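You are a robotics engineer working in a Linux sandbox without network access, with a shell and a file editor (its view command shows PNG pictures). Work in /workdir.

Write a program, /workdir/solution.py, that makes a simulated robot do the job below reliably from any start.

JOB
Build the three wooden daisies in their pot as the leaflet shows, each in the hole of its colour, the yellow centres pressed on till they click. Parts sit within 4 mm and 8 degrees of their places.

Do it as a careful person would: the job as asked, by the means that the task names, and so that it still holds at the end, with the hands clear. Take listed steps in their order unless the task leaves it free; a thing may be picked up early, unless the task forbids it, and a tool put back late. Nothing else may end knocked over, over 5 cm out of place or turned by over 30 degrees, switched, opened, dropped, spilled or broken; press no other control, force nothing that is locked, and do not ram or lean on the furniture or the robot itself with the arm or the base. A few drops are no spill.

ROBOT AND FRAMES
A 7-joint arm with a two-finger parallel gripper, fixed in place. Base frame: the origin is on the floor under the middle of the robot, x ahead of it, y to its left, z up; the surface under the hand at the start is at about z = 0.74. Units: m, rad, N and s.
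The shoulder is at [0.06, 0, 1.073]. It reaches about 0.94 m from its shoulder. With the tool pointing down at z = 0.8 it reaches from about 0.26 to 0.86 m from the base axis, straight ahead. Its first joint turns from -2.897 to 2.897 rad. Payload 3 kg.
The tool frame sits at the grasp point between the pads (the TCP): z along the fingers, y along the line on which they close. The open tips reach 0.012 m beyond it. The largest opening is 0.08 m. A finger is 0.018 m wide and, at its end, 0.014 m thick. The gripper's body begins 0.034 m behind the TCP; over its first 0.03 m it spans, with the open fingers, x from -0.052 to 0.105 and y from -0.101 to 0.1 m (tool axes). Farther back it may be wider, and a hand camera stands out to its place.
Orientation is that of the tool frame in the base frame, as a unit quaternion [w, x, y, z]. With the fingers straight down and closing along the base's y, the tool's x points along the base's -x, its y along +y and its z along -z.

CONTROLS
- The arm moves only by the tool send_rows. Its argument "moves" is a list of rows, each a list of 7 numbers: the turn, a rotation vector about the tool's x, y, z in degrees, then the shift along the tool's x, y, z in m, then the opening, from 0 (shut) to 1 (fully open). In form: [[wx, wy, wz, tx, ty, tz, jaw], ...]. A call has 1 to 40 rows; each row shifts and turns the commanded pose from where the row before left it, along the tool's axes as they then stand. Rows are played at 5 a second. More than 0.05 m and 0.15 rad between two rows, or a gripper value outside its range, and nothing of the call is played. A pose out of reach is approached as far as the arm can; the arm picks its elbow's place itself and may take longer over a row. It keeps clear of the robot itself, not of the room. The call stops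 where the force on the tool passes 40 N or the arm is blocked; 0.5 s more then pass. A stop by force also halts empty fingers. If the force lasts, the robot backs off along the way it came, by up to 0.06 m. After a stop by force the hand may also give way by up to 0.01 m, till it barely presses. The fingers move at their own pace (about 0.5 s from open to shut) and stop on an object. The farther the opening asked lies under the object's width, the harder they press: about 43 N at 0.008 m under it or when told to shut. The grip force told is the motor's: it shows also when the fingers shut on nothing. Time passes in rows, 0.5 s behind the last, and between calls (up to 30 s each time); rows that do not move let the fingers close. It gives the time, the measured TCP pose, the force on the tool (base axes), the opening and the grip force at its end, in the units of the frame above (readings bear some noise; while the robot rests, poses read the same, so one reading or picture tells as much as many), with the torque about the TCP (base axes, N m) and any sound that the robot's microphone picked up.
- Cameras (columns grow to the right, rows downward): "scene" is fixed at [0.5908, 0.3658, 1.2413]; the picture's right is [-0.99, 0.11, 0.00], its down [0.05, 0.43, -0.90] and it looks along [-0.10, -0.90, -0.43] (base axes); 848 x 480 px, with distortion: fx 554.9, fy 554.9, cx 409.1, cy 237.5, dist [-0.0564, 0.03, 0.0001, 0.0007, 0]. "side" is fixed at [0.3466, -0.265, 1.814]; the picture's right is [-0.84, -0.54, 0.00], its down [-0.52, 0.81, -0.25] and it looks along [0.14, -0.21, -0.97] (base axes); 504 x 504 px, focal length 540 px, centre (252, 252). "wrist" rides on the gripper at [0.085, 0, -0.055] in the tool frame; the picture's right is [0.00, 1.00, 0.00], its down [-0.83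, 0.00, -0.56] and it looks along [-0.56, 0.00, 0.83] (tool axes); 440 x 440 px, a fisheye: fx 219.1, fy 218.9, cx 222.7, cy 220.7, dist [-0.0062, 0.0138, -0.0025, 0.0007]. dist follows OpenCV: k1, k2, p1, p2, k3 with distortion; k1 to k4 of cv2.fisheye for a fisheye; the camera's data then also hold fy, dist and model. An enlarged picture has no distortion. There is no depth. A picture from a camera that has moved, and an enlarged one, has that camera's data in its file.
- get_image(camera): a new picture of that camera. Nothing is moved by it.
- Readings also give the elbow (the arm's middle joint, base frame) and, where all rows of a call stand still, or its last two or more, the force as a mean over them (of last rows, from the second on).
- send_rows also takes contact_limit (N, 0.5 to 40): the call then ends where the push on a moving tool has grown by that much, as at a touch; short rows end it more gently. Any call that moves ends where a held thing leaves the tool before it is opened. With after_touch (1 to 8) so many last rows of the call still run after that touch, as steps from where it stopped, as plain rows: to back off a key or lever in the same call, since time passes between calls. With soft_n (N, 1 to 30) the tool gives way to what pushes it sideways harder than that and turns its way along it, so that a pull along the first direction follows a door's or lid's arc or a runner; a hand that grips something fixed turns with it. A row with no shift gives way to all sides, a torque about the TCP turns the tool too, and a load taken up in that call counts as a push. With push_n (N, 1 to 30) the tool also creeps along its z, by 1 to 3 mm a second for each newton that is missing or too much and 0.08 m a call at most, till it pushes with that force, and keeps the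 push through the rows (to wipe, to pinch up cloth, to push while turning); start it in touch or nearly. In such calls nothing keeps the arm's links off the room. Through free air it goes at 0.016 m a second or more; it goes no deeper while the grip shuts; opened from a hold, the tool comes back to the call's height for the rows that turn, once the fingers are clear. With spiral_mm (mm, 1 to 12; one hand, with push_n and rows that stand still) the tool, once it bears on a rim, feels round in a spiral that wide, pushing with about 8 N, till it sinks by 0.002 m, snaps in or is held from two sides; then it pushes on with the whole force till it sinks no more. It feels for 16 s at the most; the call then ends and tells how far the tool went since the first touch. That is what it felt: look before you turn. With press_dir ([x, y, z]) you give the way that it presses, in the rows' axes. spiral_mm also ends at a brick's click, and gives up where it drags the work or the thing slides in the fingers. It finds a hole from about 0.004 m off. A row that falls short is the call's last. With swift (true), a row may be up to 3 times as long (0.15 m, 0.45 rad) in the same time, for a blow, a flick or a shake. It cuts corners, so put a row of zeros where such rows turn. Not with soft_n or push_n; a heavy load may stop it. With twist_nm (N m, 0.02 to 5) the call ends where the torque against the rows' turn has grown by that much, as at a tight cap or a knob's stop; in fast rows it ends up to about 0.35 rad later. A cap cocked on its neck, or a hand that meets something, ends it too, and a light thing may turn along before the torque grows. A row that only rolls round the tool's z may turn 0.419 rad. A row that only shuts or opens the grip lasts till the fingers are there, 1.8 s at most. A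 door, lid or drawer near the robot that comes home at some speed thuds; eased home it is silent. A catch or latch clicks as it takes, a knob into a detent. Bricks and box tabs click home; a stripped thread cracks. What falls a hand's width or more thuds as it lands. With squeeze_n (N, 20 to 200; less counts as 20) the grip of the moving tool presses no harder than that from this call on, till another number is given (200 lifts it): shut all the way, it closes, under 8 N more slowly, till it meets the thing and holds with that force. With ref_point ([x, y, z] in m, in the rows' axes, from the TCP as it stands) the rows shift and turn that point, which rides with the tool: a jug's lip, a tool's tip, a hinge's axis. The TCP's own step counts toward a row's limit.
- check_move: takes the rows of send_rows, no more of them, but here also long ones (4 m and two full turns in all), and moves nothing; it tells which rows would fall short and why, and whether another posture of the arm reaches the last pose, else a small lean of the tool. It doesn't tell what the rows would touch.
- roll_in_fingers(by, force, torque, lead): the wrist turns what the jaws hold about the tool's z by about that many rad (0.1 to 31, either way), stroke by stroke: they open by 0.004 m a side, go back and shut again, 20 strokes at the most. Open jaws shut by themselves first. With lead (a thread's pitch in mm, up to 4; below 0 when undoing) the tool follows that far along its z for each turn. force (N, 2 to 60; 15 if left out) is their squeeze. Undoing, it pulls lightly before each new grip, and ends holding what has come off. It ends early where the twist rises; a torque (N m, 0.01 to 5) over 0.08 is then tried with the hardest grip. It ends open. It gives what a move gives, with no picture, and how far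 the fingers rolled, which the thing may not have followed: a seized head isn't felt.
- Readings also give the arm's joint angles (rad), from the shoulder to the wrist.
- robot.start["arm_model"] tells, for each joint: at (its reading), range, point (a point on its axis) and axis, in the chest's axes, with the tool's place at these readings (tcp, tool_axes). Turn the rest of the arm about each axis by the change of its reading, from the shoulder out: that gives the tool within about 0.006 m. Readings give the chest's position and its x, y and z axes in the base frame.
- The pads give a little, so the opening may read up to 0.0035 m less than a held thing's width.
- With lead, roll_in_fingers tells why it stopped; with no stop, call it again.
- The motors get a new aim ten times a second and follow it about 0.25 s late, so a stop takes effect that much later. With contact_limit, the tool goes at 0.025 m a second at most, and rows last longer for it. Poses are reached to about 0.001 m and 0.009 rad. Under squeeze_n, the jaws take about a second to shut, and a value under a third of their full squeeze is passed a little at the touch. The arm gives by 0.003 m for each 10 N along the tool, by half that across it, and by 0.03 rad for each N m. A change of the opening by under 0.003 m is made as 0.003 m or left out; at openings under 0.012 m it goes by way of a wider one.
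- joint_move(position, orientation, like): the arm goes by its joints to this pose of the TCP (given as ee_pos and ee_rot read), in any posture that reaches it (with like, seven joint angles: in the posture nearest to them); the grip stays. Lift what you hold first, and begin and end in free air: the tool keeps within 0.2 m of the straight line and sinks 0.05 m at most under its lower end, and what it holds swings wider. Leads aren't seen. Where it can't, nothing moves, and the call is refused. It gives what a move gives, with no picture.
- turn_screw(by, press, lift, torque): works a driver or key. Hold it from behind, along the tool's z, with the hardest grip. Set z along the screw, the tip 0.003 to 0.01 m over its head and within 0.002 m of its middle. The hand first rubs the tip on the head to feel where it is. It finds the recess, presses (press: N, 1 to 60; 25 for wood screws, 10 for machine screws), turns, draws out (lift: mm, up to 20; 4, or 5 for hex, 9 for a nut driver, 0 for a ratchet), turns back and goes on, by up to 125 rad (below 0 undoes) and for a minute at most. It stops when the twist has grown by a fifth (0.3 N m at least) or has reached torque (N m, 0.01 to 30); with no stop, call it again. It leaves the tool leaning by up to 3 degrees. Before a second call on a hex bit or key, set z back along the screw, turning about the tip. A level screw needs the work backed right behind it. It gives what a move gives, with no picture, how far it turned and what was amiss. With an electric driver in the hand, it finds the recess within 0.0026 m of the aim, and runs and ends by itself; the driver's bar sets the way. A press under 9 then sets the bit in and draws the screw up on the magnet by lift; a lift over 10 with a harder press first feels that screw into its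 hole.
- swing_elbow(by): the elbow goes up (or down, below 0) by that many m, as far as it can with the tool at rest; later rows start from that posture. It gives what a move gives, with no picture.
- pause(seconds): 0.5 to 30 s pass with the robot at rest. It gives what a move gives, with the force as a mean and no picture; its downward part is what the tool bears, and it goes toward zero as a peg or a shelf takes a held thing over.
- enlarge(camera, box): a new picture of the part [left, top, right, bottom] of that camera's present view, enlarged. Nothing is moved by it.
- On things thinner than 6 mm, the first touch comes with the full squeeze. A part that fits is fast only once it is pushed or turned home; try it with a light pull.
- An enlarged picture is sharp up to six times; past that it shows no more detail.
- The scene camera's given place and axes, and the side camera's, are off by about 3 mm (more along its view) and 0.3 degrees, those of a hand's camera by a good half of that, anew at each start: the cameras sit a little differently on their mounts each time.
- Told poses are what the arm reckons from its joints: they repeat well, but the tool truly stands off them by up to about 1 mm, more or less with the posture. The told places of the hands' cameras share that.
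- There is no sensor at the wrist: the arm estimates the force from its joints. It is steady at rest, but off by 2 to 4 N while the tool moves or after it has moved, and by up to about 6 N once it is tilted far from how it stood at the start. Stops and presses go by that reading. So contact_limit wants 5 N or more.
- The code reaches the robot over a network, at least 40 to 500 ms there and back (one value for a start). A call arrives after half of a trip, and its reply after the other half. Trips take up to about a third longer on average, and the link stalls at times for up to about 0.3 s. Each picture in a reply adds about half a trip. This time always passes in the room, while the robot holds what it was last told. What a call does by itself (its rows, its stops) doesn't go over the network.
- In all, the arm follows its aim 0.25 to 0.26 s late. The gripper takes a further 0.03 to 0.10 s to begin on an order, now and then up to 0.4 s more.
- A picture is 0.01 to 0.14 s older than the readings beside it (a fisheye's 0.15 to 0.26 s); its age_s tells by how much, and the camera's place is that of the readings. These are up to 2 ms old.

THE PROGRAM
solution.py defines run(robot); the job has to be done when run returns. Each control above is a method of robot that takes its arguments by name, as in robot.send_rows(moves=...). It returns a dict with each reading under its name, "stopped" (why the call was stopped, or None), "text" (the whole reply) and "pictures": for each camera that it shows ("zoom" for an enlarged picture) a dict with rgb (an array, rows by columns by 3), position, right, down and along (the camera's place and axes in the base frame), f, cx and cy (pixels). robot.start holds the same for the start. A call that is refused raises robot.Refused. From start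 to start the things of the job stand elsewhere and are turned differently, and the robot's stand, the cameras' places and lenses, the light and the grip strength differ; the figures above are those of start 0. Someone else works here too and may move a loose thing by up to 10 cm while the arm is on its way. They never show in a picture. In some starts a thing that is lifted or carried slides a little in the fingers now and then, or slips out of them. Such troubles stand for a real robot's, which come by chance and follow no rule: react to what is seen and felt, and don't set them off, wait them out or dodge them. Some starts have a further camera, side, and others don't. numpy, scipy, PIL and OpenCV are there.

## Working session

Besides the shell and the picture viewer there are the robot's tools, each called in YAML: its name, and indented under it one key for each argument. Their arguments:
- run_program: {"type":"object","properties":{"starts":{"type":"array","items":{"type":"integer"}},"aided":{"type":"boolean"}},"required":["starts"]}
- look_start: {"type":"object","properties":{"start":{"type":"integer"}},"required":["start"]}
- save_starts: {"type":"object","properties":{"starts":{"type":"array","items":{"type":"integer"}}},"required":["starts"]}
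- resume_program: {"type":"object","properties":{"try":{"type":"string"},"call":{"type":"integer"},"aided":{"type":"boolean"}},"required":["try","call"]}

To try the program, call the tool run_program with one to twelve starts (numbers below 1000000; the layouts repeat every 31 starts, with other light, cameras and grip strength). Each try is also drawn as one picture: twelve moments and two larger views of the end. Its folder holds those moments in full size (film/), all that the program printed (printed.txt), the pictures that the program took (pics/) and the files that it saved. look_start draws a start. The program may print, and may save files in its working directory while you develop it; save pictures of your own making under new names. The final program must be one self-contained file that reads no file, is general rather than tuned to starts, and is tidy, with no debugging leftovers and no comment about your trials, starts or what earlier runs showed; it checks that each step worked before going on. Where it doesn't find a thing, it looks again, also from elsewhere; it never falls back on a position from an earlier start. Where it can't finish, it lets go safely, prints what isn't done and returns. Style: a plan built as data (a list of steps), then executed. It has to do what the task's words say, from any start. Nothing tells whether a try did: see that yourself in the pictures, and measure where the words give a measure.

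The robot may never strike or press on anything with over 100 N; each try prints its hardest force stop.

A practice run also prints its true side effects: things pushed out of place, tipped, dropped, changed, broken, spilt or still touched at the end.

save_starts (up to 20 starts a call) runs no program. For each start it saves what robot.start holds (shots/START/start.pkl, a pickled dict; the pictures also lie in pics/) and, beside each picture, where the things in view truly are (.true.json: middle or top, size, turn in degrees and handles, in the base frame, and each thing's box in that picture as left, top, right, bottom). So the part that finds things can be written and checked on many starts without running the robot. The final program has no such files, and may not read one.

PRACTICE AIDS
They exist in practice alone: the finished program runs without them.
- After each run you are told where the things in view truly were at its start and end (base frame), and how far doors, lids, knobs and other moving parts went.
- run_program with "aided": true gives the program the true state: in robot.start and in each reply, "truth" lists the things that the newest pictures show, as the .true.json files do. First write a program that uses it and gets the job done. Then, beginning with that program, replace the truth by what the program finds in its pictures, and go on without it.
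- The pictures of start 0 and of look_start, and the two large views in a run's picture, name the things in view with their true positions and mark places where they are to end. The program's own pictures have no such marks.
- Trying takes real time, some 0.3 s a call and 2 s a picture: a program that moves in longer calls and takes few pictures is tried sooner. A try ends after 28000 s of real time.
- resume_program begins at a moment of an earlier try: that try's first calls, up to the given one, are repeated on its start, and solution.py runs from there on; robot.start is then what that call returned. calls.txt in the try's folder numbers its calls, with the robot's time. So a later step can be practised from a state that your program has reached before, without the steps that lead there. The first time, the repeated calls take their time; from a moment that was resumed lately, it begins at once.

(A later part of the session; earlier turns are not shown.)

run_program:
  starts: [200,203,206,209,212,215]
  aided: false

```text
start 200: the program ran to its end; ended at 616 s after 511 calls; force stops 0; side effects: none; picture: runs/048_start200/film.png
truly, at the start (base frame, m): short stem middle [0.75, 0.22, 0.804], turned -90.0 degrees; leaf sleeve middle [0.767, 0.063, 0.762], turned -34.0 degrees; large blue bloom middle [0.756, -0.054, 0.756], turned -50.0 degrees; medium stem middle [0.75, 0.29, 0.818], turned -90.0 degrees; leaf sleeve middle [0.655, 0.279, 0.762], turned 178.0 degrees; large pink bloom middle [0.817, -0.199, 0.756], turned -12.0 degrees; small white bloom middle [0.635, -0.09, 0.759], turned -90.0 degrees; long stem middle [0.75, 0.36, 0.833], turned -90.0 degrees; leaf sleeve middle [0.812, 0.408, 0.762], turned -147.0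 degrees; large white bloom middle [0.625, -0.301, 0.756], turned 126.0 degrees; small pink bloom middle [0.635, -0.175, 0.759], turned -90.0 degrees; daisy centre middle [0.5, -0.04, 0.756], turned 158.0 degrees; daisy centre middle [0.498, 0.309, 0.756], turned 87.0 degrees; daisy centre middle [0.551, 0.365, 0.756], turned 115.0 degrees; daisy pot middle [0.63, 0.07, 0.777], turned -90.0 degrees; daisy work board middle [0.65, 0.07, 0.756], turned -90.0 degrees
truly, at the end (base frame, m): short stem middle [0.61, 0.035, 0.832], turned 180.0 degrees; leaf sleeve middle [0.67, 0.07, 0.818], turned 30.0 degrees; large blue bloom middle [0.61, 0.035, 0.867], turned -18.0 degrees; medium stem middle [0.61, 0.105, 0.846], turned -166.0 degrees; leaf sleeve middle [0.61, 0.035, 0.818], turned -90.0 degrees; large pink bloom middle [0.61, 0.105, 0.887], turned 54.0 degrees; small white bloom middle [0.61, 0.105, 0.898], turned -45.0 degrees; long stem middle [0.67, 0.07, 0.861], turned -45.0 degrees; leaf sleeve middle [0.609, 0.105, 0.818], turned 150.0 degrees; large white bloom middle [0.67, 0.071, 0.917], turned 126.0 degrees; small pink bloom middle [0.67, 0.07, 0.928], turned -45.0 degrees; daisy centre middle [0.67, 0.07, 0.94], turned 172.0 degrees; daisy centre middle [0.61, 0.035, 0.882], turned -167.0 degrees; daisy centre middle [0.61, 0.105, 0.91], turned 66.0 degrees; daisy pot middle [0.63, 0.07, 0.777], turned -90.0 degrees; daisy work board middle [0.65, 0.07, 0.756], turned -90.0 degrees
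mount the leaf sleeve of the white daisy: the leaf sleeve is not where it was
The three daisies are built.

start 203: the program ran to its end; ended at 637 s after 521 calls; force stops 0; side effects: none; picture: runs/048_start203/film.png
truly, at the start (base frame, m): short stem middle [0.75, 0.22, 0.804], turned -90.0 degrees; leaf sleeve middle [0.747, 0.177, 0.762], turned 167.0 degrees; large blue bloom middle [0.756, 0.091, 0.756], turned 158.0 degrees; medium stem middle [0.75, 0.29, 0.818], turned -90.0 degrees; leaf sleeve middle [0.64, 0.29, 0.762], turned 0.0 degrees; large pink bloom middle [0.636, -0.308, 0.756], turned -139.0 degrees; small white bloom middle [0.635, -0.09, 0.759], turned -90.0 degrees; long stem middle [0.75, 0.36, 0.833], turned -90.0 degrees; leaf sleeve middle [0.674, 0.326, 0.762], turned -165.0 degrees; large white bloom middle [0.763, -0.27, 0.756], turned 141.0 degrees; small pink bloom middle [0.635, -0.175, 0.759], turned -90.0 degrees; daisy centre middle [0.54, 0.22, 0.756], turned -90.0 degrees; daisy centre middle [0.559, 0.321, 0.756], turned 168.0 degrees; daisy centre middle [0.423, 0.281, 0.747], turned -92.0 degrees; daisy pot middle [0.63, 0.07, 0.777], turned -90.0 degrees
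truly, at the end (base frame, m): short stem middle [0.61, 0.035, 0.832], turned -105.0 degrees; leaf sleeve middle [0.669, 0.07, 0.818], turned 30.0 degrees; large blue bloom middle [0.609, 0.035, 0.867], turned 126.0 degrees; medium stem middle [0.61, 0.105, 0.846], turned -106.0 degrees; leaf sleeve middle [0.611, 0.105, 0.818], turned -31.0 degrees; large pink bloom middle [0.611, 0.105, 0.887], turned -18.0 degrees; small white bloom middle [0.61, 0.105, 0.898], turned -45.0 degrees; long stem middle [0.67, 0.07, 0.861], turned -105.0 degrees; leaf sleeve middle [0.609, 0.035, 0.818], turned -90.0 degrees; large white bloom middle [0.669, 0.07, 0.917], turned -162.0 degrees; small pink bloom middle [0.67, 0.07, 0.928], turned -44.0 degrees; daisy centre middle [0.61, 0.105, 0.91], turned -134.0 degrees; daisy centre middle [0.61, 0.035, 0.882], turned -83.0 degrees; daisy centre middle [0.67, 0.07, 0.94], turned -120.0 degrees; daisy pot middle [0.63, 0.07, 0.777], turned -90.0 degrees; daisy work board middle [0.65, 0.07, 0.756], turned -90.0 degrees
The three daisies are built.

start 206: the program ran to its end; ended at 703 s after 544 calls; force stops 0; side effects: none; picture: runs/048_start206/film.png
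truly, at the start (base frame, m): short stem middle [0.75, 0.07, 0.804], turned -90.0 degrees; leaf sleeve middle [0.778, 0.013, 0.762], turned 101.0 degrees; large blue bloom middle [0.779, -0.186, 0.756], turned 58.0 degrees; medium stem middle [0.75, 0.14, 0.818], turned -90.0 degrees; leaf sleeve middle [0.667, 0.105, 0.762], turned -108.0 degrees; large pink bloom middle [0.633, -0.428, 0.756], turned -150.0 degrees; small white bloom middle [0.635, -0.24, 0.759], turned -90.0 degrees; long stem middle [0.75, 0.21, 0.833], turned -90.0 degrees; leaf sleeve middle [0.632, 0.293, 0.762], turned -179.0 degrees; large white bloom middle [0.727, -0.5, 0.748], turned -18.0 degrees; small pink bloom middle [0.635, -0.325, 0.759], turned -90.0 degrees; daisy centre middle [0.54, 0.07, 0.756], turned -90.0 degrees; daisy centre middle [0.499, 0.202, 0.756], turned -143.0 degrees; daisy centre middle [0.56, 0.204, 0.756], turned -22.0 degrees; daisy pot middle [0.63, -0.08, 0.777], turned -90.0 degrees
truly, at the end (base frame, m): short stem middle [0.61, -0.115, 0.832], turned -105.0 degrees; leaf sleeve middle [0.67, -0.08, 0.818], turned -150.0 degrees; large blue bloom middle [0.609, -0.115, 0.867], turned 90.0 degrees; medium stem middle [0.61, -0.045, 0.846], turned -136.0 degrees; leaf sleeve middle [0.61, -0.115, 0.818], turned -90.0 degrees; large pink bloom middle [0.61, -0.045, 0.887], turned -126.0 degrees; small white bloom middle [0.61, -0.045, 0.898], turned 180.0 degrees; long stem middle [0.67, -0.08, 0.861], turned -70.0 degrees; leaf sleeve middle [0.61, -0.045, 0.818], turned 150.0 degrees; large white bloom middle [0.671, -0.08, 0.917], turned -54.0 degrees; small pink bloom middle [0.671, -0.08, 0.928], turned -90.0 degrees; daisy centre middle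 [0.671, -0.08, 0.94], turned -101.0 degrees; daisy centre middle [0.61, -0.045, 0.91], turned 172.0 degrees; daisy centre middle [0.61, -0.115, 0.882], turned 99.0 degrees; daisy pot middle [0.63, -0.08, 0.777], turned -90.0 degrees; daisy work board middle [0.65, -0.08, 0.756], turned -90.0 degrees
mount the large white bloom of the white daisy: the white stem does not show
The three daisies are built.

start 209: the program ran to its end; ended at 823 s after 524 calls; force stops 0; side effects: none; picture: runs/048_start209/film.png
truly, at the start (base frame, m): short stem middle [0.8, 0.17, 0.804], turned -90.0 degrees; leaf sleeve middle [0.813, 0.037, 0.762], turned -51.0 degrees; large blue bloom middle [0.796, -0.038, 0.756], turned 67.0 degrees; medium stem middle [0.8, 0.24, 0.818], turned -90.0 degrees; leaf sleeve middle [0.761, 0.131, 0.762], turned 98.0 degrees; large pink bloom middle [0.78, -0.215, 0.756], turned -90.0 degrees; small white bloom middle [0.685, -0.14, 0.759], turned -90.0 degrees; long stem middle [0.8, 0.31, 0.833], turned -90.0 degrees; leaf sleeve middle [0.817, 0.351, 0.762], turned -178.0 degrees; large white bloom middle [0.757, -0.341, 0.756], turned 162.0 degrees; small pink bloom middle [0.685, -0.225, 0.759], turned -90.0 degrees; daisy centre middle [0.605, -0.115, 0.756], turned 131.0 degrees; daisy centre middle [0.607, 0.397, 0.756], turned 135.0 degrees; daisy centre middle [0.52, 0.283, 0.747], turned 59.0 degrees
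truly, at the end (base frame, m): short stem middle [0.66, -0.015, 0.832], turned -120.0 degrees; leaf sleeve middle [0.659, -0.015, 0.818], turned -90.0 degrees; large blue bloom middle [0.66, -0.015, 0.867], turned 54.0 degrees; medium stem middle [0.66, 0.055, 0.846], turned -166.0 degrees; leaf sleeve middle [0.66, 0.055, 0.818], turned 149.0 degrees; large pink bloom middle [0.66, 0.055, 0.887], turned -90.0 degrees; small white bloom middle [0.66, 0.055, 0.898], turned -45.0 degrees; long stem middle [0.72, 0.02, 0.861], turned 150.0 degrees; leaf sleeve middle [0.72, 0.021, 0.818], turned 29.0 degrees; large white bloom middle [0.72, 0.02, 0.917], turned -162.0 degrees; small pink bloom middle [0.72, 0.02, 0.928], turned -46.0 degrees; daisy centre middle [0.66, -0.015, 0.882], turned -75.0 degrees; daisy centre middle [0.66, 0.055, 0.91], turned 121.0 degrees; daisy centre middle [0.72, 0.02, 0.94], turned 104.0 degrees; daisy pot middle [0.68, 0.02, 0.777], turned -90.0 degrees; daisy work board middle [0.7, 0.02, 0.756], turned -90.0 degrees
The three daisies are built.

start 212: the program ran to its end; ended at 853 s after 542 calls; force stops 0; side effects: none; picture: runs/048_start212/film.png
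truly, at the start (base frame, m): short stem middle [0.75, 0.12, 0.804], turned -90.0 degrees; leaf sleeve middle [0.66, 0.098, 0.762], turned 3.0 degrees; large blue bloom middle [0.702, -0.183, 0.756], turned 59.0 degrees; medium stem middle [0.75, 0.19, 0.818], turned -90.0 degrees; leaf sleeve middle [0.78, 0.029, 0.762], turned -166.0 degrees; large pink bloom middle [0.758, -0.266, 0.756], turned -157.0 degrees; small white bloom middle [0.635, -0.19, 0.759], turned -90.0 degrees; long stem middle [0.75, 0.26, 0.833], turned -90.0 degrees; leaf sleeve middle [0.768, 0.353, 0.762], turned 129.0 degrees; large white bloom middle [0.832, -0.375, 0.748], turned 133.0 degrees; small pink bloom middle [0.635, -0.275, 0.759], turned -90.0 degrees; daisy centre middle [0.54, 0.12, 0.756], turned -90.0 degrees; daisy centre middle [0.492, 0.223, 0.756], turned 51.0 degrees; daisy centre middle [0.521, 0.257, 0.756], turned 2.0 degrees
truly, at the end (base frame, m): short stem middle [0.61, -0.065, 0.832], turned 180.0 degrees; leaf sleeve middle [0.67, -0.03, 0.818], turned 30.0 degrees; large blue bloom middle [0.61, -0.065, 0.867], turned 54.0 degrees; medium stem middle [0.61, 0.005, 0.846], turned -147.0 degrees; leaf sleeve middle [0.61, 0.005, 0.818], turned -30.0 degrees; large pink bloom middle [0.61, 0.005, 0.887], turned -126.0 degrees; small white bloom middle [0.611, 0.005, 0.898], turned -45.0 degrees; long stem middle [0.67, -0.03, 0.861], turned -60.0 degrees; leaf sleeve middle [0.61, -0.065, 0.818], turned 90.0 degrees; large white bloom middle [0.67, -0.03, 0.917], turned 18.0 degrees; small pink bloom middle [0.67, -0.03, 0.928], turned -90.0 degrees; daisy centre middle [0.61, 0.005, 0.91], turned -117.0 degrees; daisy centre middle [0.67, -0.03,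 0.94], turned 17.0 degrees; daisy centre middle [0.61, -0.065, 0.882], turned 107.0 degrees; daisy pot middle [0.63, -0.03, 0.777], turned -90.0 degrees; daisy work board middle [0.65, -0.03, 0.756], turned -90.0 degrees
The three daisies are built.

start 215: the program ran to its end; ended at 816 s after 563 calls; force stops 0; side effects: none; picture: runs/048_start215/film.png
truly, at the start (base frame, m): short stem middle [0.75, 0.22, 0.804], turned -90.0 degrees; leaf sleeve middle [0.701, 0.246, 0.762], turned -140.0 degrees; large blue bloom middle [0.763, 0.101, 0.756], turned 151.0 degrees; medium stem middle [0.75, 0.29, 0.818], turned -90.0 degrees; leaf sleeve middle [0.788, 0.269, 0.762], turned 90.0 degrees; large pink bloom middle [0.757, -0.225, 0.756], turned -66.0 degrees; small white bloom middle [0.635, -0.09, 0.759], turned -90.0 degrees; long stem middle [0.75, 0.36, 0.833], turned -90.0 degrees; leaf sleeve middle [0.766, 0.442, 0.762], turned 32.0 degrees; large white bloom middle [0.654, -0.318, 0.756], turned 107.0 degrees; small pink bloom middle [0.635, -0.175, 0.759], turned -90.0 degrees; daisy centre middle [0.53, -0.041, 0.756], turned -30.0 degrees; daisy centre middle [0.488, 0.35, 0.756], turned -106.0 degrees; daisy centre middle [0.419, 0.323, 0.747], turned 176.0 degrees
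truly, at the end (base frame, m): short stem middle [0.61, 0.035, 0.832], turned -105.0 degrees; leaf sleeve middle [0.61, 0.035, 0.818], turned -90.0 degrees; large blue bloom middle [0.61, 0.035, 0.867], turned 18.0 degrees; medium stem middle [0.61, 0.105, 0.846], turned -105.0 degrees; leaf sleeve middle [0.67, 0.07, 0.818], turned 29.0 degrees; large pink bloom middle [0.61, 0.105, 0.887], turned -90.0 degrees; small white bloom middle [0.61, 0.105, 0.898], turned -45.0 degrees; long stem middle [0.67, 0.07, 0.861], turned 165.0 degrees; leaf sleeve middle [0.61, 0.105, 0.818], turned -30.0 degrees; large white bloom middle [0.67, 0.07, 0.917], turned 162.0 degrees; small pink bloom middle [0.67, 0.07, 0.928], turned -45.0 degrees; daisy centre middle [0.67, 0.07, 0.94], turned -18.0 degrees; daisy centre middle [0.61, 0.035, 0.882], turned -18.0 degrees; daisy centre middle [0.61, 0.105, 0.91], turned 117.0 degrees; daisy pot middle [0.63, 0.07, 0.777], turned -90.0 degrees; daisy work board middle [0.65, 0.07, 0.756], turned -90.0 degrees
mount the leaf sleeve of the white daisy: the fingers touched something over the leaf sleeve
mount the leaf sleeve of the white daisy: the fingers touched something over the leaf sleeve
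mount the yellow centre of the pink daisy: the yellow centre lies otherwise than it seemed
The three daisies are built.
```

View /workdir/runs/048_start215/film.png

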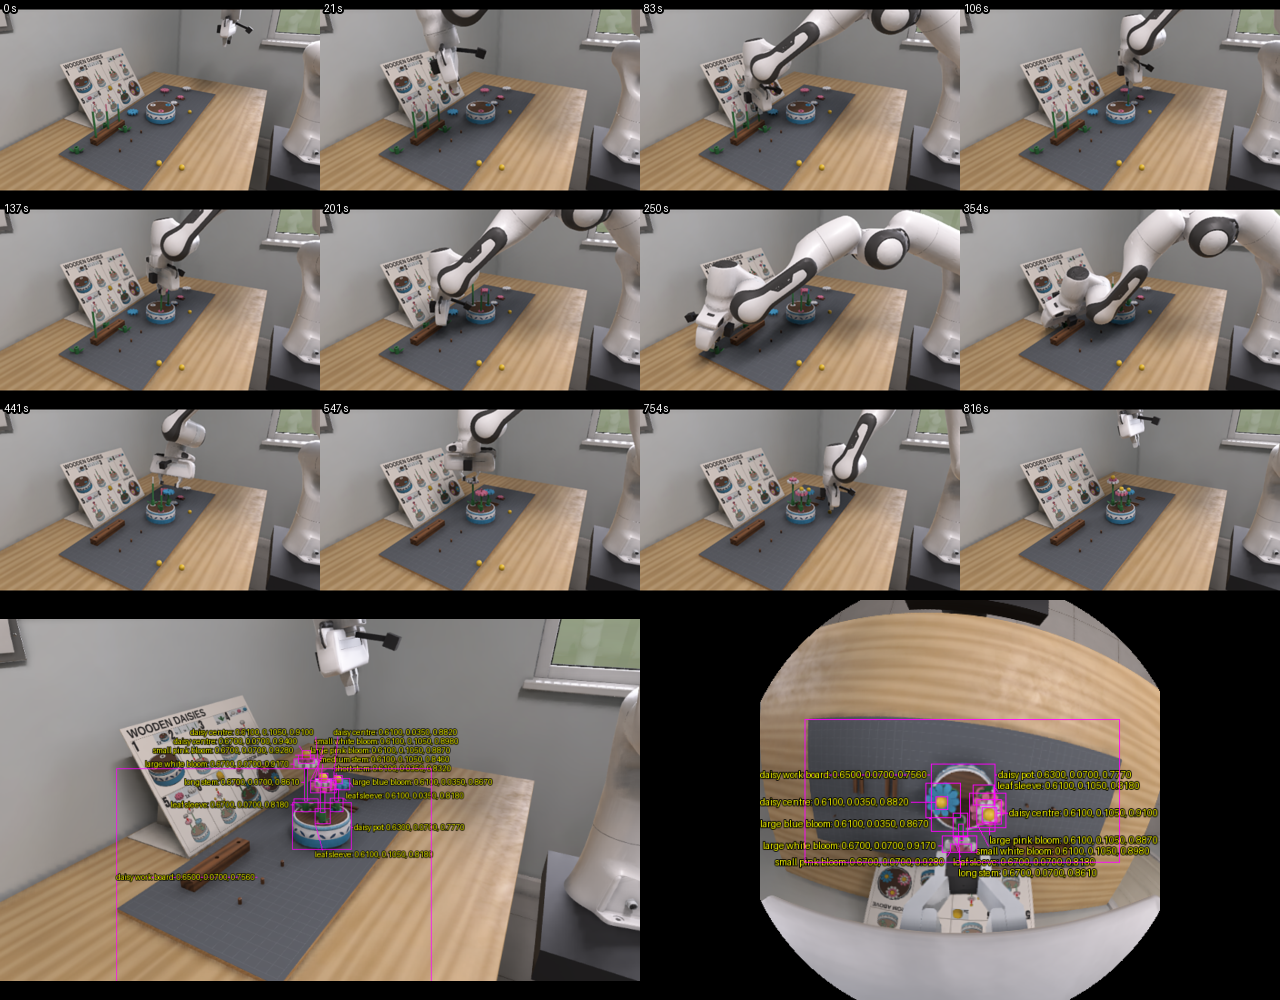

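run_program:
  starts: [217,220,223,226,229,244]
  aided: false

```text
start 217: the program ran to its end; ended at 822 s after 561 calls; force stops 0; side effects: none; picture: runs/049_start217/film.png
truly, at the start (base frame, m): short stem middle [0.65, -0.481, 0.804], turned -135.0 degrees; leaf sleeve middle [0.623, -0.452, 0.762], turned 70.0 degrees; large blue bloom middle [0.602, -0.562, 0.756], turned -153.0 degrees; medium stem middle [0.7, -0.431, 0.818], turned -135.0 degrees; leaf sleeve middle [0.56, -0.44, 0.762], turned 81.0 degrees; large pink bloom middle [0.224, -0.735, 0.756], turned -83.0 degrees; small white bloom middle [0.35, -0.619, 0.759], turned -135.0 degrees; long stem middle [0.749, -0.382, 0.833], turned -135.0 degrees; leaf sleeve middle [0.807, -0.347, 0.762], turned -148.0 degrees; large white bloom middle [0.324, -0.828, 0.756], turned -177.0 degrees; small pink bloom middle [0.29, -0.679, 0.759], turned -135.0 degrees; daisy centre middle [0.502, -0.332, 0.756], turned -135.0 degrees; daisy centre middle [0.551, -0.283, 0.756], turned -135.0 degrees; daisy centre middle [0.463, -0.153, 0.747], turned -117.0 degrees; daisy pot middle [0.46, -0.502, 0.777], turned -135.0 degrees
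truly, at the end (base frame, m): short stem middle [0.42, -0.513, 0.832], turned -180.0 degrees; leaf sleeve middle [0.488, -0.53, 0.818], turned 166.0 degrees; large blue bloom middle [0.42, -0.513, 0.867], turned -171.0 degrees; medium stem middle [0.47, -0.463, 0.846], turned -119.0 degrees; leaf sleeve middle [0.421, -0.513, 0.818], turned -135.0 degrees; large pink bloom middle [0.47, -0.463, 0.887], turned -134.0 degrees; small white bloom middle [0.47, -0.463, 0.898], turned 136.0 degrees; long stem middle [0.488, -0.53, 0.861], turned -75.0 degrees; leaf sleeve middle [0.47, -0.463, 0.818], turned -75.0 degrees; large white bloom middle [0.488, -0.53, 0.917], turned 81.0 degrees; small pink bloom middle [0.489, -0.53, 0.928], turned -135.0 degrees; daisy centre middle [0.47, -0.463, 0.91], turned -164.0 degrees; daisy centre middle [0.42, -0.513, 0.882], turned -12.0 degrees; daisy centre middle [0.489, -0.53, 0.94], turned -132.0 degrees; daisy pot middle [0.46, -0.502, 0.777], turned -135.0 degrees; daisy work board middle [0.474, -0.516, 0.756], turned -135.0 degrees
The three daisies are built.

start 220: the program ran to its end; ended at 695 s after 563 calls; force stops 0; side effects: none; picture: runs/049_start220/film.png
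truly, at the start (base frame, m): short stem middle [0.75, 0.27, 0.804], turned -90.0 degrees; leaf sleeve middle [0.705, 0.273, 0.762], turned -57.0 degrees; large blue bloom middle [0.767, 0.106, 0.756], turned -146.0 degrees; medium stem middle [0.75, 0.34, 0.818], turned -90.0 degrees; leaf sleeve middle [0.625, 0.324, 0.762], turned -100.0 degrees; large pink bloom middle [0.69, -0.186, 0.756], turned -83.0 degrees; small white bloom middle [0.635, -0.04, 0.759], turned -90.0 degrees; long stem middle [0.75, 0.41, 0.833], turned -90.0 degrees; leaf sleeve middle [0.64, 0.459, 0.762], turned 16.0 degrees; large white bloom middle [0.683, -0.298, 0.752], turned -4.0 degrees; small pink bloom middle [0.635, -0.125, 0.759], turned -90.0 degrees; daisy centre middle [0.509, 0.083, 0.756], turned -127.0 degrees; daisy centre middle [0.53, 0.355, 0.756], turned 31.0 degrees; daisy centre middle [0.372, 0.304, 0.747], turned -115.0 degrees; daisy pot middle [0.63, 0.12, 0.777], turned -90.0 degrees; daisy work board middle [0.65, 0.12, 0.756], turned -90.0 degrees
truly, at the end (base frame, m): short stem middle [0.61, 0.085, 0.832], turned -90.0 degrees; leaf sleeve middle [0.67, 0.12, 0.818], turned 30.0 degrees; large blue bloom middle [0.61, 0.086, 0.867], turned -126.0 degrees; medium stem middle [0.61, 0.156, 0.846], turned -105.0 degrees; leaf sleeve middle [0.61, 0.086, 0.818], turned -90.0 degrees; large pink bloom middle [0.61, 0.156, 0.887], turned -18.0 degrees; small white bloom middle [0.61, 0.156, 0.898], turned -45.0 degrees; long stem middle [0.67, 0.121, 0.861], turned 180.0 degrees; leaf sleeve middle [0.61, 0.155, 0.818], turned -30.0 degrees; large white bloom middle [0.67, 0.121, 0.917], turned 90.0 degrees; small pink bloom middle [0.67, 0.121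, 0.928], turned -45.0 degrees; daisy centre middle [0.67, 0.121, 0.94], turned -95.0 degrees; daisy centre middle [0.61, 0.085, 0.882], turned 138.0 degrees; daisy centre middle [0.61, 0.156, 0.91], turned -89.0 degrees; daisy pot middle [0.63, 0.12, 0.777], turned -90.0 degrees; daisy work board middle [0.65, 0.12, 0.756], turned -90.0 degrees
mount the large white bloom of the white daisy: the large white bloom lies otherwise than it seemed
mount the yellow centre of the pink daisy: the yellow centre lies otherwise than it seemed
The three daisies are built.

start 223: the program ran to its end; ended at 874 s after 541 calls; force stops 0; side effects: none; picture: runs/049_start223/film.png
truly, at the start (base frame, m): short stem middle [0.75, 0.12, 0.804], turned -90.0 degrees; leaf sleeve middle [0.787, 0.109, 0.762], turned -80.0 degrees; large blue bloom middle [0.765, 0.004, 0.756], turned 80.0 degrees; medium stem middle [0.75, 0.19, 0.818], turned -90.0 degrees; leaf sleeve middle [0.64, 0.19, 0.762], turned 0.0 degrees; large pink bloom middle [0.669, -0.364, 0.756], turned 17.0 degrees; small white bloom middle [0.635, -0.19, 0.759], turned -90.0 degrees; long stem middle [0.75, 0.26, 0.833], turned -90.0 degrees; leaf sleeve middle [0.698, 0.261, 0.762], turned 118.0 degrees; large white bloom middle [0.827, -0.309, 0.753], turned -54.0 degrees; small pink bloom middle [0.635, -0.275, 0.759], turned -90.0 degrees; daisy centre middle [0.54, 0.12, 0.756], turned -90.0 degrees; daisy centre middle [0.406, 0.182, 0.747], turned -68.0 degrees; daisy centre middle [0.495, 0.257, 0.756], turned 104.0 degrees; daisy pot middle [0.63, -0.03, 0.777], turned -90.0 degrees; daisy work board middle [0.65, -0.03, 0.756], turned -90.0 degrees
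truly, at the end (base frame, m): short stem middle [0.61, -0.065, 0.832], turned 179.0 degrees; leaf sleeve middle [0.67, -0.03, 0.818], turned -149.0 degrees; large blue bloom middle [0.61, -0.065, 0.867], turned -18.0 degrees; medium stem middle [0.61, 0.005, 0.846], turned -135.0 degrees; leaf sleeve middle [0.61, -0.065, 0.818], turned 90.0 degrees; large pink bloom middle [0.61, 0.006, 0.887], turned 18.0 degrees; small white bloom middle [0.609, 0.005, 0.898], turned -134.0 degrees; long stem middle [0.67, -0.03, 0.861], turned -135.0 degrees; leaf sleeve middle [0.609, 0.005, 0.818], turned -30.0 degrees; large white bloom middle [0.671, -0.03, 0.917], turned -162.0 degrees; small pink bloom middle [0.67, -0.03, 0.928], turned -89.0 degrees; daisy centre middle [0.61, 0.005, 0.91], turned -117.0 degrees; daisy centre middle [0.67, -0.03, 0.94], turned -53.0 degrees; daisy centre middle [0.61, -0.065, 0.882], turned -157.0 degrees; daisy pot middle [0.63, -0.03, 0.777], turned -90.0 degrees; daisy work board middle [0.65, -0.03, 0.756], turned -90.0 degrees
The three daisies are built.

start 226: the program ran to its end; ended at 655 s after 545 calls; force stops 0; side effects: none; picture: runs/049_start226/film.png
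truly, at the start (base frame, m): short stem middle [0.75, 0.07, 0.804], turned -90.0 degrees; leaf sleeve middle [0.784, 0.032, 0.762], turned -91.0 degrees; large blue bloom middle [0.779, -0.139, 0.756], turned -154.0 degrees; medium stem middle [0.75, 0.14, 0.818], turned -90.0 degrees; leaf sleeve middle [0.666, -0.201, 0.762], turned 2.0 degrees; large pink bloom middle [0.742, -0.481, 0.756], turned 23.0 degrees; small white bloom middle [0.635, -0.24, 0.759], turned -90.0 degrees; long stem middle [0.75, 0.21, 0.833], turned -90.0 degrees; leaf sleeve middle [0.661, 0.187, 0.762], turned 167.0 degrees; large white bloom middle [0.749, -0.347, 0.756], turned 26.0 degrees; small pink bloom middle [0.635, -0.325, 0.759], turned -90.0 degrees; daisy centre middle [0.54, 0.07, 0.756], turned -90.0 degrees; daisy centre middle [0.471, 0.158, 0.747], turned -59.0 degrees; daisy centre middle [0.556, 0.307, 0.756], turned 69.0 degrees
truly, at the end (base frame, m): short stem middle [0.61, -0.115, 0.832], turned -105.0 degrees; leaf sleeve middle [0.609, -0.044, 0.818], turned 151.0 degrees; large blue bloom middle [0.61, -0.115, 0.867], turned -162.0 degrees; medium stem middle [0.61, -0.045, 0.846], turned -105.0 degrees; leaf sleeve middle [0.67, -0.079, 0.818], turned -149.0 degrees; large pink bloom middle [0.609, -0.045, 0.887], turned -18.0 degrees; small white bloom middle [0.61, -0.045, 0.898], turned 180.0 degrees; long stem middle [0.67, -0.08, 0.861], turned -120.0 degrees; leaf sleeve middle [0.61, -0.114, 0.818], turned -90.0 degrees; large white bloom middle [0.67, -0.079, 0.917], turned 90.0 degrees; small pink bloom middle [0.67, -0.079, 0.928], turned -90.0 degrees; daisy centre middle [0.61, -0.045, 0.91], turned -118.0 degrees; daisy centre middle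 [0.67, -0.08, 0.94], turned -30.0 degrees; daisy centre middle [0.61, -0.115, 0.882], turned 173.0 degrees; daisy pot middle [0.63, -0.08, 0.777], turned -90.0 degrees; daisy work board middle [0.65, -0.08, 0.756], turned -90.0 degrees
The three daisies are built.

start 229: the program ran to its end; ended at 783 s after 567 calls; force stops 0; side effects: none; picture: runs/049_start229/film.png
truly, at the start (base frame, m): short stem middle [0.8, 0.17, 0.804], turned -90.0 degrees; leaf sleeve middle [0.726, 0.194, 0.762], turned -2.0 degrees; large blue bloom middle [0.821, -0.095, 0.756], turned 81.0 degrees; medium stem middle [0.8, 0.24, 0.818], turned -90.0 degrees; leaf sleeve middle [0.78, 0.117, 0.762], turned -69.0 degrees; large pink bloom middle [0.794, -0.379, 0.756], turned 156.0 degrees; small white bloom middle [0.685, -0.14, 0.759], turned -90.0 degrees; long stem middle [0.8, 0.31, 0.833], turned -90.0 degrees; leaf sleeve middle [0.674, 0.374, 0.762], turned -155.0 degrees; large white bloom middle [0.776, -0.259, 0.756], turned -27.0 degrees; small pink bloom middle [0.685, -0.225, 0.759], turned -90.0 degrees; daisy centre middle [0.59, 0.17, 0.756], turned -90.0 degrees; daisy centre middle [0.428, 0.294, 0.747], turned -20.0 degrees; daisy centre middle [0.615, 0.387, 0.756], turned 79.0 degrees; daisy pot middle [0.68, 0.02, 0.777], turned -90.0 degrees; daisy work board middle [0.7, 0.02, 0.756], turned -90.0 degrees
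truly, at the end (base frame, m): short stem middle [0.66, -0.015, 0.832], turned 179.0 degrees; leaf sleeve middle [0.66, 0.055, 0.818], turned -30.0 degrees; large blue bloom middle [0.659, -0.015, 0.867], turned 126.0 degrees; medium stem middle [0.66, 0.055, 0.846], turned 179.0 degrees; leaf sleeve middle [0.72, 0.02, 0.818], turned -150.0 degrees; large pink bloom middle [0.661, 0.056, 0.887], turned 126.0 degrees; small white bloom middle [0.66, 0.055, 0.898], turned -135.0 degrees; long stem middle [0.72, 0.02, 0.861], turned 150.0 degrees; leaf sleeve middle [0.66, -0.015, 0.818], turned 90.0 degrees; large white bloom middle [0.72, 0.02, 0.917], turned -18.0 degrees; small pink bloom middle [0.719, 0.02, 0.928], turned -45.0 degrees; daisy centre middle [0.66, 0.055, 0.91], turned -129.0 degrees; daisy centre middle [0.719, 0.02, 0.94], turned -35.0 degrees; daisy centre middle [0.66, -0.015, 0.882], turned -178.0 degrees; daisy pot middle [0.68, 0.02, 0.777], turned -90.0 degrees; daisy work board middle [0.7, 0.02, 0.756], turned -90.0 degrees
mount the leaf sleeve of the blue daisy: the leaf sleeve has slid in the fingers
mount the yellow centre of the white daisy: the yellow centre lies otherwise than it seemed
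The three daisies are built.

start 244: the program ran to its end; ended at 5172 s after 1894 calls; force stops 0; side effects: none; picture: runs/049_start244/film.png
truly, at the start (base frame, m): short stem middle [0.75, 0.12, 0.804], turned -90.0 degrees; leaf sleeve middle [0.651, 0.082, 0.762], turned -86.0 degrees; large blue bloom middle [0.767, -0.162, 0.756], turned -161.0 degrees; medium stem middle [0.75, 0.19, 0.818], turned -90.0 degrees; leaf sleeve middle [0.742, 0.048, 0.762], turned -49.0 degrees; large pink bloom middle [0.654, -0.338, 0.756], turned 83.0 degrees; small white bloom middle [0.635, -0.19, 0.759], turned -90.0 degrees; long stem middle [0.75, 0.26, 0.833], turned -90.0 degrees; leaf sleeve middle [0.68, 0.344, 0.762], turned -74.0 degrees; large white bloom middle [0.765, -0.365, 0.756], turned -92.0 degrees; small pink bloom middle [0.635, -0.275, 0.759], turned -90.0 degrees; daisy centre middle [0.557, -0.153, 0.756], turned 89.0 degrees; daisy centre middle [0.45, 0.222, 0.749], turned 36.0 degrees; daisy centre middle [0.5, 0.251, 0.756], turned 153.0 degrees; daisy pot middle [0.63, -0.03, 0.777], turned -90.0 degrees
truly, at the end (base frame, m): short stem middle [0.61, -0.065, 0.832], turned 179.0 degrees; leaf sleeve middle [0.611, 0.005, 0.818], turned -30.0 degrees; large blue bloom middle [0.61, -0.065, 0.867], turned -126.0 degrees; medium stem middle [0.61, 0.005, 0.846], turned -165.0 degrees; leaf sleeve middle [0.67, -0.03, 0.818], turned 29.0 degrees; large pink bloom middle [0.654, -0.338, 0.756], turned 83.0 degrees; small white bloom middle [0.635, -0.19, 0.759], turned -90.0 degrees; long stem middle [0.67, -0.03, 0.861], turned -180.0 degrees; leaf sleeve middle [0.61, -0.065, 0.818], turned -90.0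 degrees; large white bloom middle [0.765, -0.365, 0.756], turned -92.0 degrees; small pink bloom middle [0.635, -0.275, 0.759], turned -90.0 degrees; daisy centre middle [0.557, -0.153, 0.756], turned 89.0 degrees; daisy centre middle [0.45, 0.222, 0.749], turned 36.0 degrees; daisy centre middle [0.5, 0.251, 0.756], turned 153.0 degrees; daisy pot middle [0.63, -0.03, 0.777], turned -90.0 degrees; daisy work board middle [0.65, -0.03, 0.756], turned -90.0 degrees
truly, parts that move: light switch rocker turns from -7 (shut) to 7 (open) degrees: 7 at the start, 7 to 7 on the way, 7 at the end
mount the pink stem of the pink daisy: the hole does not show
mount the leaf sleeve of the blue daisy: the leaf sleeve is not where it was
mount the large pink bloom of the pink daisy: no large pink bloom can be found
mount the large pink bloom of the pink daisy: no large pink bloom can be found
mount the large pink bloom of the pink daisy: no large pink bloom can be found
mount the large pink bloom of the pink daisy: no large pink bloom can be found
mount the large pink bloom of the pink daisy: no large pink bloom can be found
mount the large pink bloom of the pink daisy: no large pink bloom can be found
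mount the large pink bloom of the pink daisy: no large pink bloom can be found
mount the large pink bloom of the pink daisy: no large pink bloom can be found
mount the large pink bloom of the pink daisy: no large pink bloom can be found
mount the large pink bloom of the pink daisy: no large pink bloom can be found
Not done: mount the large pink bloom of the pink daisy; align the large pink bloom of the pink daisy; mount the large white bloom of the white daisy; align the large white bloom of the white daisy; mount the small white bloom of the pink daisy; align the small white bloom of the pink daisy; mount the small pink bloom of the white daisy; align the small pink bloom of the white daisy; mount the yellow centre of the blue daisy; press the yellow centre of the blue daisy; realign; mount the yellow centre of the pink daisy; press the yellow centre of the pink daisy; realign; mount the yellow centre of the white daisy; press the yellow centre of the white daisy; realign; inspect; withdraw
```

View /workdir/runs/049_start244/film.png

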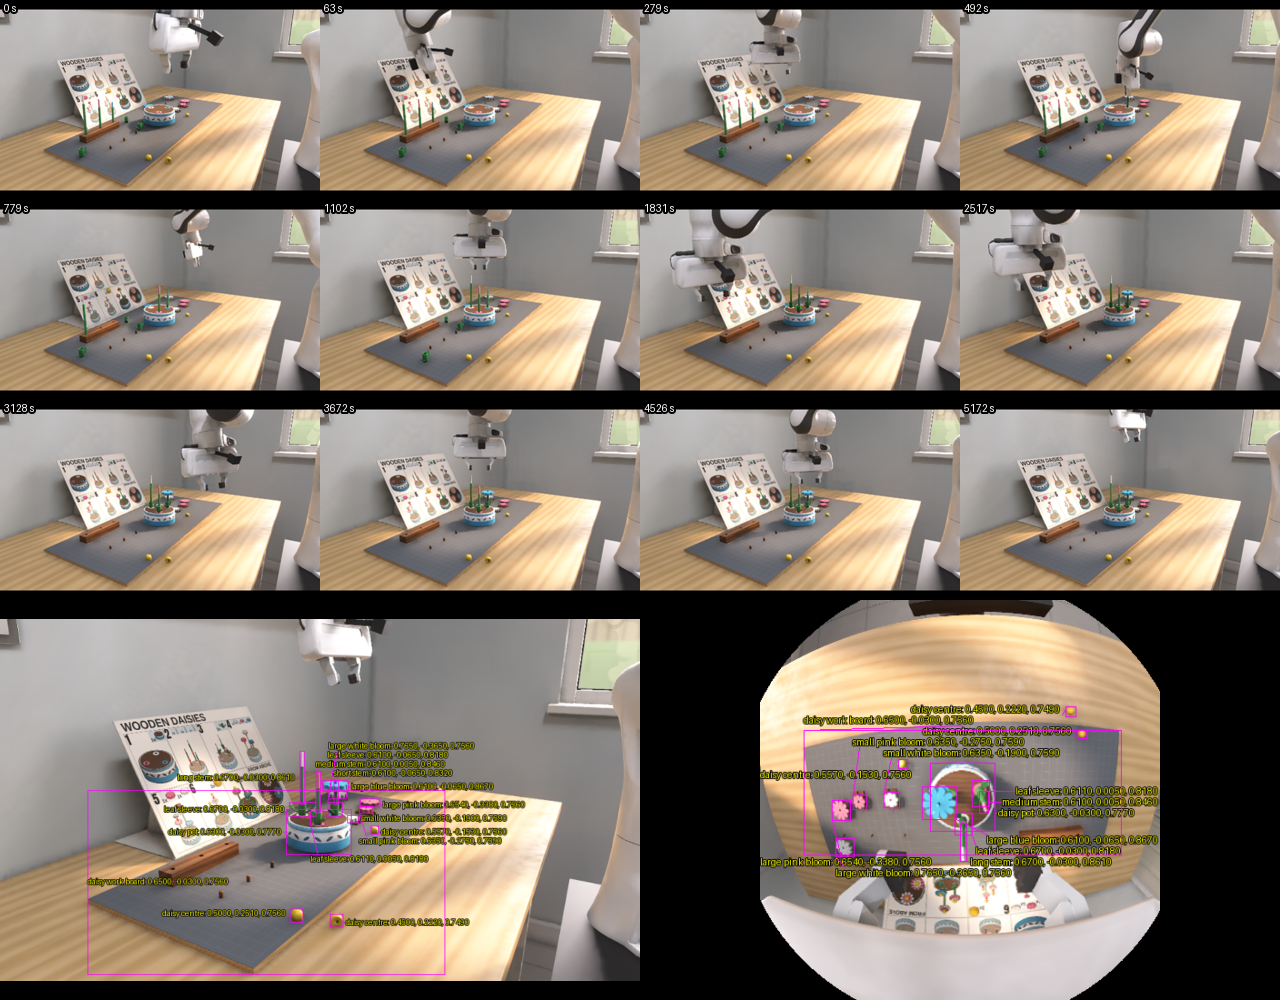

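```bash
cd /workdir && ls runs/049_start244 && ls runs/049_start244/pics | head -40 && ls runs/049_start244/pics | wc -l; head -30 runs/049_start244/calls.txt | cut -c1-200; ls dev; wc -l dev/*.py
```

```text
calls.txt
film
film.png
pics
printed.txt
solution.py
000_scene.json
000_scene.png
000_side.json
000_side.png
000_wrist.json
000_wrist.png
002_wrist.json
002_wrist.png
003_zoom.json
003_zoom.png
006_zoom.json
006_zoom.png
007_zoom.json
007_zoom.png
008_wrist.json
008_wrist.png
009_zoom.json
009_zoom.png
011_wrist.json
011_wrist.png
012_zoom.json
012_zoom.png
013_zoom.json
013_zoom.png
014_zoom.json
014_zoom.png
015_zoom.json
015_zoom.png
018_wrist.json
018_wrist.png
019_zoom.json
019_zoom.png
020_zoom.json
020_zoom.png
021_zoom.json
021_zoom.png
022_zoom.json
022_zoom.png
024_wrist.json
024_wrist.png
2202
1 0.8 s send_rows
2 0.8 s get_image
3 1.1 s enlarge
4 5.4 s send_rows
5 5.5 s enlarge
6 5.5 s enlarge
7 5.7 s get_image
8 5.8 s enlarge
9 8.2 s send_rows
10 8.3 s get_image
11 8.4 s enlarge
12 8.5 s enlarge
13 8.6 s enlarge
14 8.7 s enlarge
15 11.1 s send_rows
16 11.2 s get_image
17 11.3 s enlarge
18 11.3 s enlarge
19 11.4 s enlarge
20 11.5 s enlarge
21 14.7 s send_rows
22 14.8 s get_image
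23 15.3 s get_image
24 15.4 s enlarge
25 15.5 s enlarge
26 15.6 s enlarge
27 15.6 s get_image
28 15.7 s get_image
29 15.8 s enlarge
30 15.9 s enlarge
base.py
build.sh
dbg.py
e1.py
e2.py
e3.py
e4.py
e5.py
e6.py
e7.py
e8.py
lib.py
opt.py
p1_geom.py
p2_vision.py
p3_plan.py
p4_robot.py
p5_look.py
p6_job.py
reg.py
res.py
sab.py
t1.py
t2.py
t3.py
vis.py
    88 dev/base.py
   113 dev/dbg.py
    24 dev/e1.py
    19 dev/e2.py
    30 dev/e3.py
    16 dev/e4.py
    25 dev/e5.py
    15 dev/e6.py
    19 dev/e7.py
     9 dev/e8.py
    31 dev/lib.py
    25 dev/opt.py
   371 dev/p1_geom.py
   226 dev/p2_vision.py
   294 dev/p3_plan.py
   417 dev/p4_robot.py
   194 dev/p5_look.py
   853 dev/p6_job.py
     7 dev/reg.py
     9 dev/res.py
    39 dev/sab.py
    22 dev/t1.py
    16 dev/t2.py
     7 dev/t3.py
    15 dev/vis.py
  2884 total
```

```bash
cd /workdir && cat dev/p5_look.py
```

```text
# ---------------------------------------------------------------- looking for things

class Lookout:
    """Carries the camera about the table and keeps the scene up to date."""

    def __init__(self, robot):
        self.hand, self.scene = Hand(robot), Scene()
        self.load = None        # the kind of part in the fingers
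        self.grip = None        # where they have it
        self.hold = None        # its pose in the tool's frame
        self.last_seen = None   # where a part was last, before it went missing

    def skin(self):
        load = () if self.load is None else apply(self.hold, self.load.skin)
        return hand_skin(max(self.hand.opening, self.hand.jaw), load)

    def way_to(self, goal):
        """The legs of a clear way to a goal, or None; under an overhang, it goes sideways."""
        hand, room = self.hand, Room(self.scene.solids())
        skin, low = self.skin(), self.load is not None
        legs = route(hand.chain, room, hand.angles, hand.aim, goal, skin, low)
        if legs is None:
            out, back = way_out(room, hand.aim, skin), way_out(room, goal, skin)
            if len(out + back) > 2:
                legs = route(hand.chain, room, hand.angles, out[-1], back[-1], skin, low)
                return legs and (out[1:], *legs, back[-2::-1])
        return legs

    def travel(self, goal):
        legs = self.way_to(goal)
        if legs is None:
            raise Mishap('there is no clear way')
        self.hand.go(legs)

    def look_at(self, point, distance, side=0.0):
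        """Turn the camera on a point, from the robot's side or so far round from there."""
        hand, room = self.hand, Room(self.scene.solids())
        heading = bearing(point - hand.chain.shoulder) + side
        for farther, tilt in itertools.product((0, 0.06, 0.12), (-15, 0, 15)):
            axes = tool_axes(heading, tilt * DEG)
            eye = point - (distance + farther) * axes @ hand.mount[:3, 2]
            goal = pose(eye - axes @ hand.mount[:3, 3], axes)
            costs = [awkwardness(hand.chain, room, goal, share * FULL_OPENING, 0.0)
                     for share in (0, 0.5, 1)]
            legs = self.way_to(goal) if None not in costs and max(costs) < 0.8 else None
            if legs:
                hand.go(legs)
                return True
        return False

    def find_pot(self):
        """Find the pot roughly: from where the hand is, else from other places."""
        hand, start = self.hand, self.hand.tool[:3, 3].copy()
        for sweep in (None, 0.0, 0.5, -0.5, 1.0, -1.0, 1.5, -1.5):
            if sweep is not None:
                point = 0.68 * level(bearing(start) + sweep) + TABLE_Z * UP
                if not self.look_at(point, 0.45):
                    continue
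            overview = hand.overview()
            for guess in pot_guesses(overview)[:5]:
                view = hand.close_up(guess[:3, 3], 0.085)
                T, score = fit(POT, guess, [view], (8, 8, 2, 0, 0, 8), 8 * MM)
                if score > 0.45 and view.enlarged:
                    return T, overview
        raise Mishap('the pot is not to be seen')

    def survey(self):
        """Measure the camera, the pot, the board, the leaflet and the stems; then find the rest."""
        hand, scene = self.hand, self.scene
        hand.grip(FULL_OPENING)
        pot, overview = self.find_pot()
        scene.pot, scene.board = pot, pot @ inverse(POT_ON_BOARD)
        hand.balance = hand.balance * self.white_balance(overview)
        overviews, of_pot, of_seats, measured = [], [], [[] for _ in RACK_SEATS], False
        for x in (0.15, -0.07, -0.3):
            if self.look_at(apply(scene.board, (x, 0.03, 0)), 0.4):
                measured = measured or hand.measure_mount()
                overviews.append(hand.overview())
                of_pot.append(hand.close_up(pot[:3, 3], 0.08))
                for seat, views in zip(RACK_SEATS, of_seats):
                    if x < 0:
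                        views.append(hand.close_up(apply(scene.board, seat + 0.085 * UP), 0.085))
        scene.pot, score = fit(POT, pot, of_pot, (5, 5, 4, 0, 0, 4), 5 * MM)
        if score < 0.35 or not measured:
            raise Mishap('the pot and the fingertips could not be measured')
        guess = scene.pot @ inverse(POT_ON_BOARD)
        scene.board = fit(BOARD, guess, overviews, (3, 3, 0, 0, 0, 1), 6 * MM,
                          [(POT.bulk[0], scene.pot)])[0]
        self.find_stems(of_seats)
        self.find_leaflet(overviews)
        self.search_table()

    def white_balance(self, overview):
        """Gains for red, green and blue that give the board its bluish grey."""
        spots = [(x, y, 0) for x in np.arange(-0.39, 0.4, 0.02)
                 for y in np.arange(-0.15, 0.16, 0.02)]
        points = apply(self.scene.board, spots)
        pixels = overview.project(points)
        covered = overview.hidden(points, self.scene.screens(), -5 * MM)
        pixels = pixels[overview.inside(pixels) & ~covered]
        gains = np.array([0.93, 0.97, 1.1]) / np.median(sample(overview.rgb, pixels[None])[0], 0)
        return gains / gains.mean()

    def find_stems(self, of_seats):
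        scene, stems = self.scene, [kind for kind in KINDS.values() if kind.is_stem]
        scene.parts = []
        fits = [{kind: fit(kind, upright(apply(scene.board, seat)), views,
                           (2, 2, 0.5, 1.5, 1.5, 0), 5 * MM, scene.screens(), pivot=np.zeros(3))
                 for kind in stems} for seat, views in zip(RACK_SEATS, of_seats)]
        order = max(itertools.permutations(stems),
                    key=lambda kinds: sum(found[kind][1] for found, kind in zip(fits, kinds)))
        scene.parts = [Part(kind, found[kind][0]) for found, kind in zip(fits, order)
                       if found[kind][1] > 0.3]

    def find_leaflet(self, overviews):
        scene = self.scene
        fits = [fit(LEAFLET, scene.board @ pose((x, 0.187, -BOARD_THICKNESS)), overviews,
                    (15, 15, 0, 0, 0, 2), 15 * MM, scene.screens(), pivot=np.zeros(3))
                for x in np.arange(-0.15, 0.16, 0.025)]
        scene.leaflet = max(fits, key=lambda entry: entry[1])[0]

    def search_table(self):
        """Look over the whole table, and again from elsewhere while a part is missing."""
        board = self.scene.board
        for distance, side, places in (
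                (0.36, 0.0, ((-0.3, -0.03), (0, 0.02), (0.27, 0.04))),
                (0.3, 0.7, ((0.35, 0), (0.1, 0.1), (-0.2, 0.1), (-0.35, -0.1))),
                (0.3, -0.7, ((-0.4, -0.25), (-0.1, -0.25), (0.3, -0.2), (0.4, 0.1), (0, 0.1),
                             (-0.35, 0.12)))):
            self.search([(apply(board, (x, y, 0)), distance, side) for x, y in places],
                        apply(board, (0, -0.05, 0)), 0.62)
            if not self.scene.missing():
                return

    def search_near(self, point, half=0.26):
        point = np.array([*point[:2], self.scene.board[2, 3]])
        self.search([(point, 0.27, side) for side in (-0.6, 0.6)], point, half)

    def search_pot(self):
        top = self.scene.pot[:3, 3]
        self.search([(top, 0.27, side) for side in (-0.9, 0.0, 0.9)], top, 0.1)

    def find_missing(self):
        """Look for a lost part: first where it was last, in the end all over the table."""
        searches = [self.search_pot, self.search_table]
        if self.last_seen is not None:
            rank = 1 if self.scene.on_pot(self.last_seen) else 0
            searches.insert(rank, lambda: self.search_near(self.last_seen))
        for search in searches:
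            if self.scene.missing():
                search()

    def search(self, lookouts, middle, half):
        """Add the parts seen from these lookouts on a level square; drop those that have left."""
        hand, scene, groups = self.hand, self.scene, []
        on_pot = middle[2] > scene.board[2, 3] + POT_HEIGHT / 2
        middle = np.array([*middle[:2], scene.board[2, 3] + on_pot * POT_HEIGHT + 8 * MM])
        for lookout in lookouts:
            if lookout and not self.look_at(*lookout):
                continue
            overview = hand.overview()
            scene.parts = [part for part in scene.parts if not self.has_left(part, overview)]
            colours = {KINDS[name].colour for name in scene.missing()} | set(() if on_pot else HUES)
            known = [entry for entry in scene.coloured() if not (on_pot and entry[0] in POT.bulk)]
            for patch in patches(overview, sorted(colours), middle, half, scene, known):
                x, y, _ = apply(inverse(scene.board), patch.middle)
                group = next((group for group in groups if group[0].colour == patch.colour and
                              np.linalg.norm(group[0].middle - patch.middle) < 0.022), [])
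                if (patch.kinds() and len(group) < 3 and abs(x) < 0.58 and -0.45 < y < 0.33
                        and unit(patch.middle - overview.eye)[2] < -0.55
                        and (scene.on_pot(patch.middle) or not on_pot)):
                    patch.view = hand.close_up(patch.middle, max(0.04, patch.length - 0.02))
                if patch.view is not None and patch.view.enlarged:
                    groups += [] if group else [group]
                    group.append(patch)
        for group in sorted(groups, key=lambda group: -sum(patch.area for patch in group)):
            if not hidden(group[0].eye, group[0].middle[None], scene.coloured(), 0.0)[0]:
                part = identify(group, scene, scene.screens())
                if part is not None:
                    scene.parts = [other for other in scene.parts if other.daisy or
                                   np.linalg.norm(other.middle() - part.middle()) > 0.012] + [part]

    def has_left(self, part, overview):
        """Whether a loose part ought to show in a view, and nothing of its colour does."""
        if part.daisy or part.kind.colour == 'white':
            return False
        points = apply(part.pose, part.kind.middle + 0.7 * (part.kind.skin - part.kind.middle))
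        pixels = overview.project(points)
        covered = overview.hidden(points, self.scene.screens([part]), -3 * MM)
        shown = overview.inside(pixels, 30) & ~covered
        return (shown.mean() > 0.7 and np.linalg.norm(part.middle() - overview.eye) < 0.45
                and sample(overview.likeness(part.kind.colour), pixels[None, shown]).mean() < 0.1)
```

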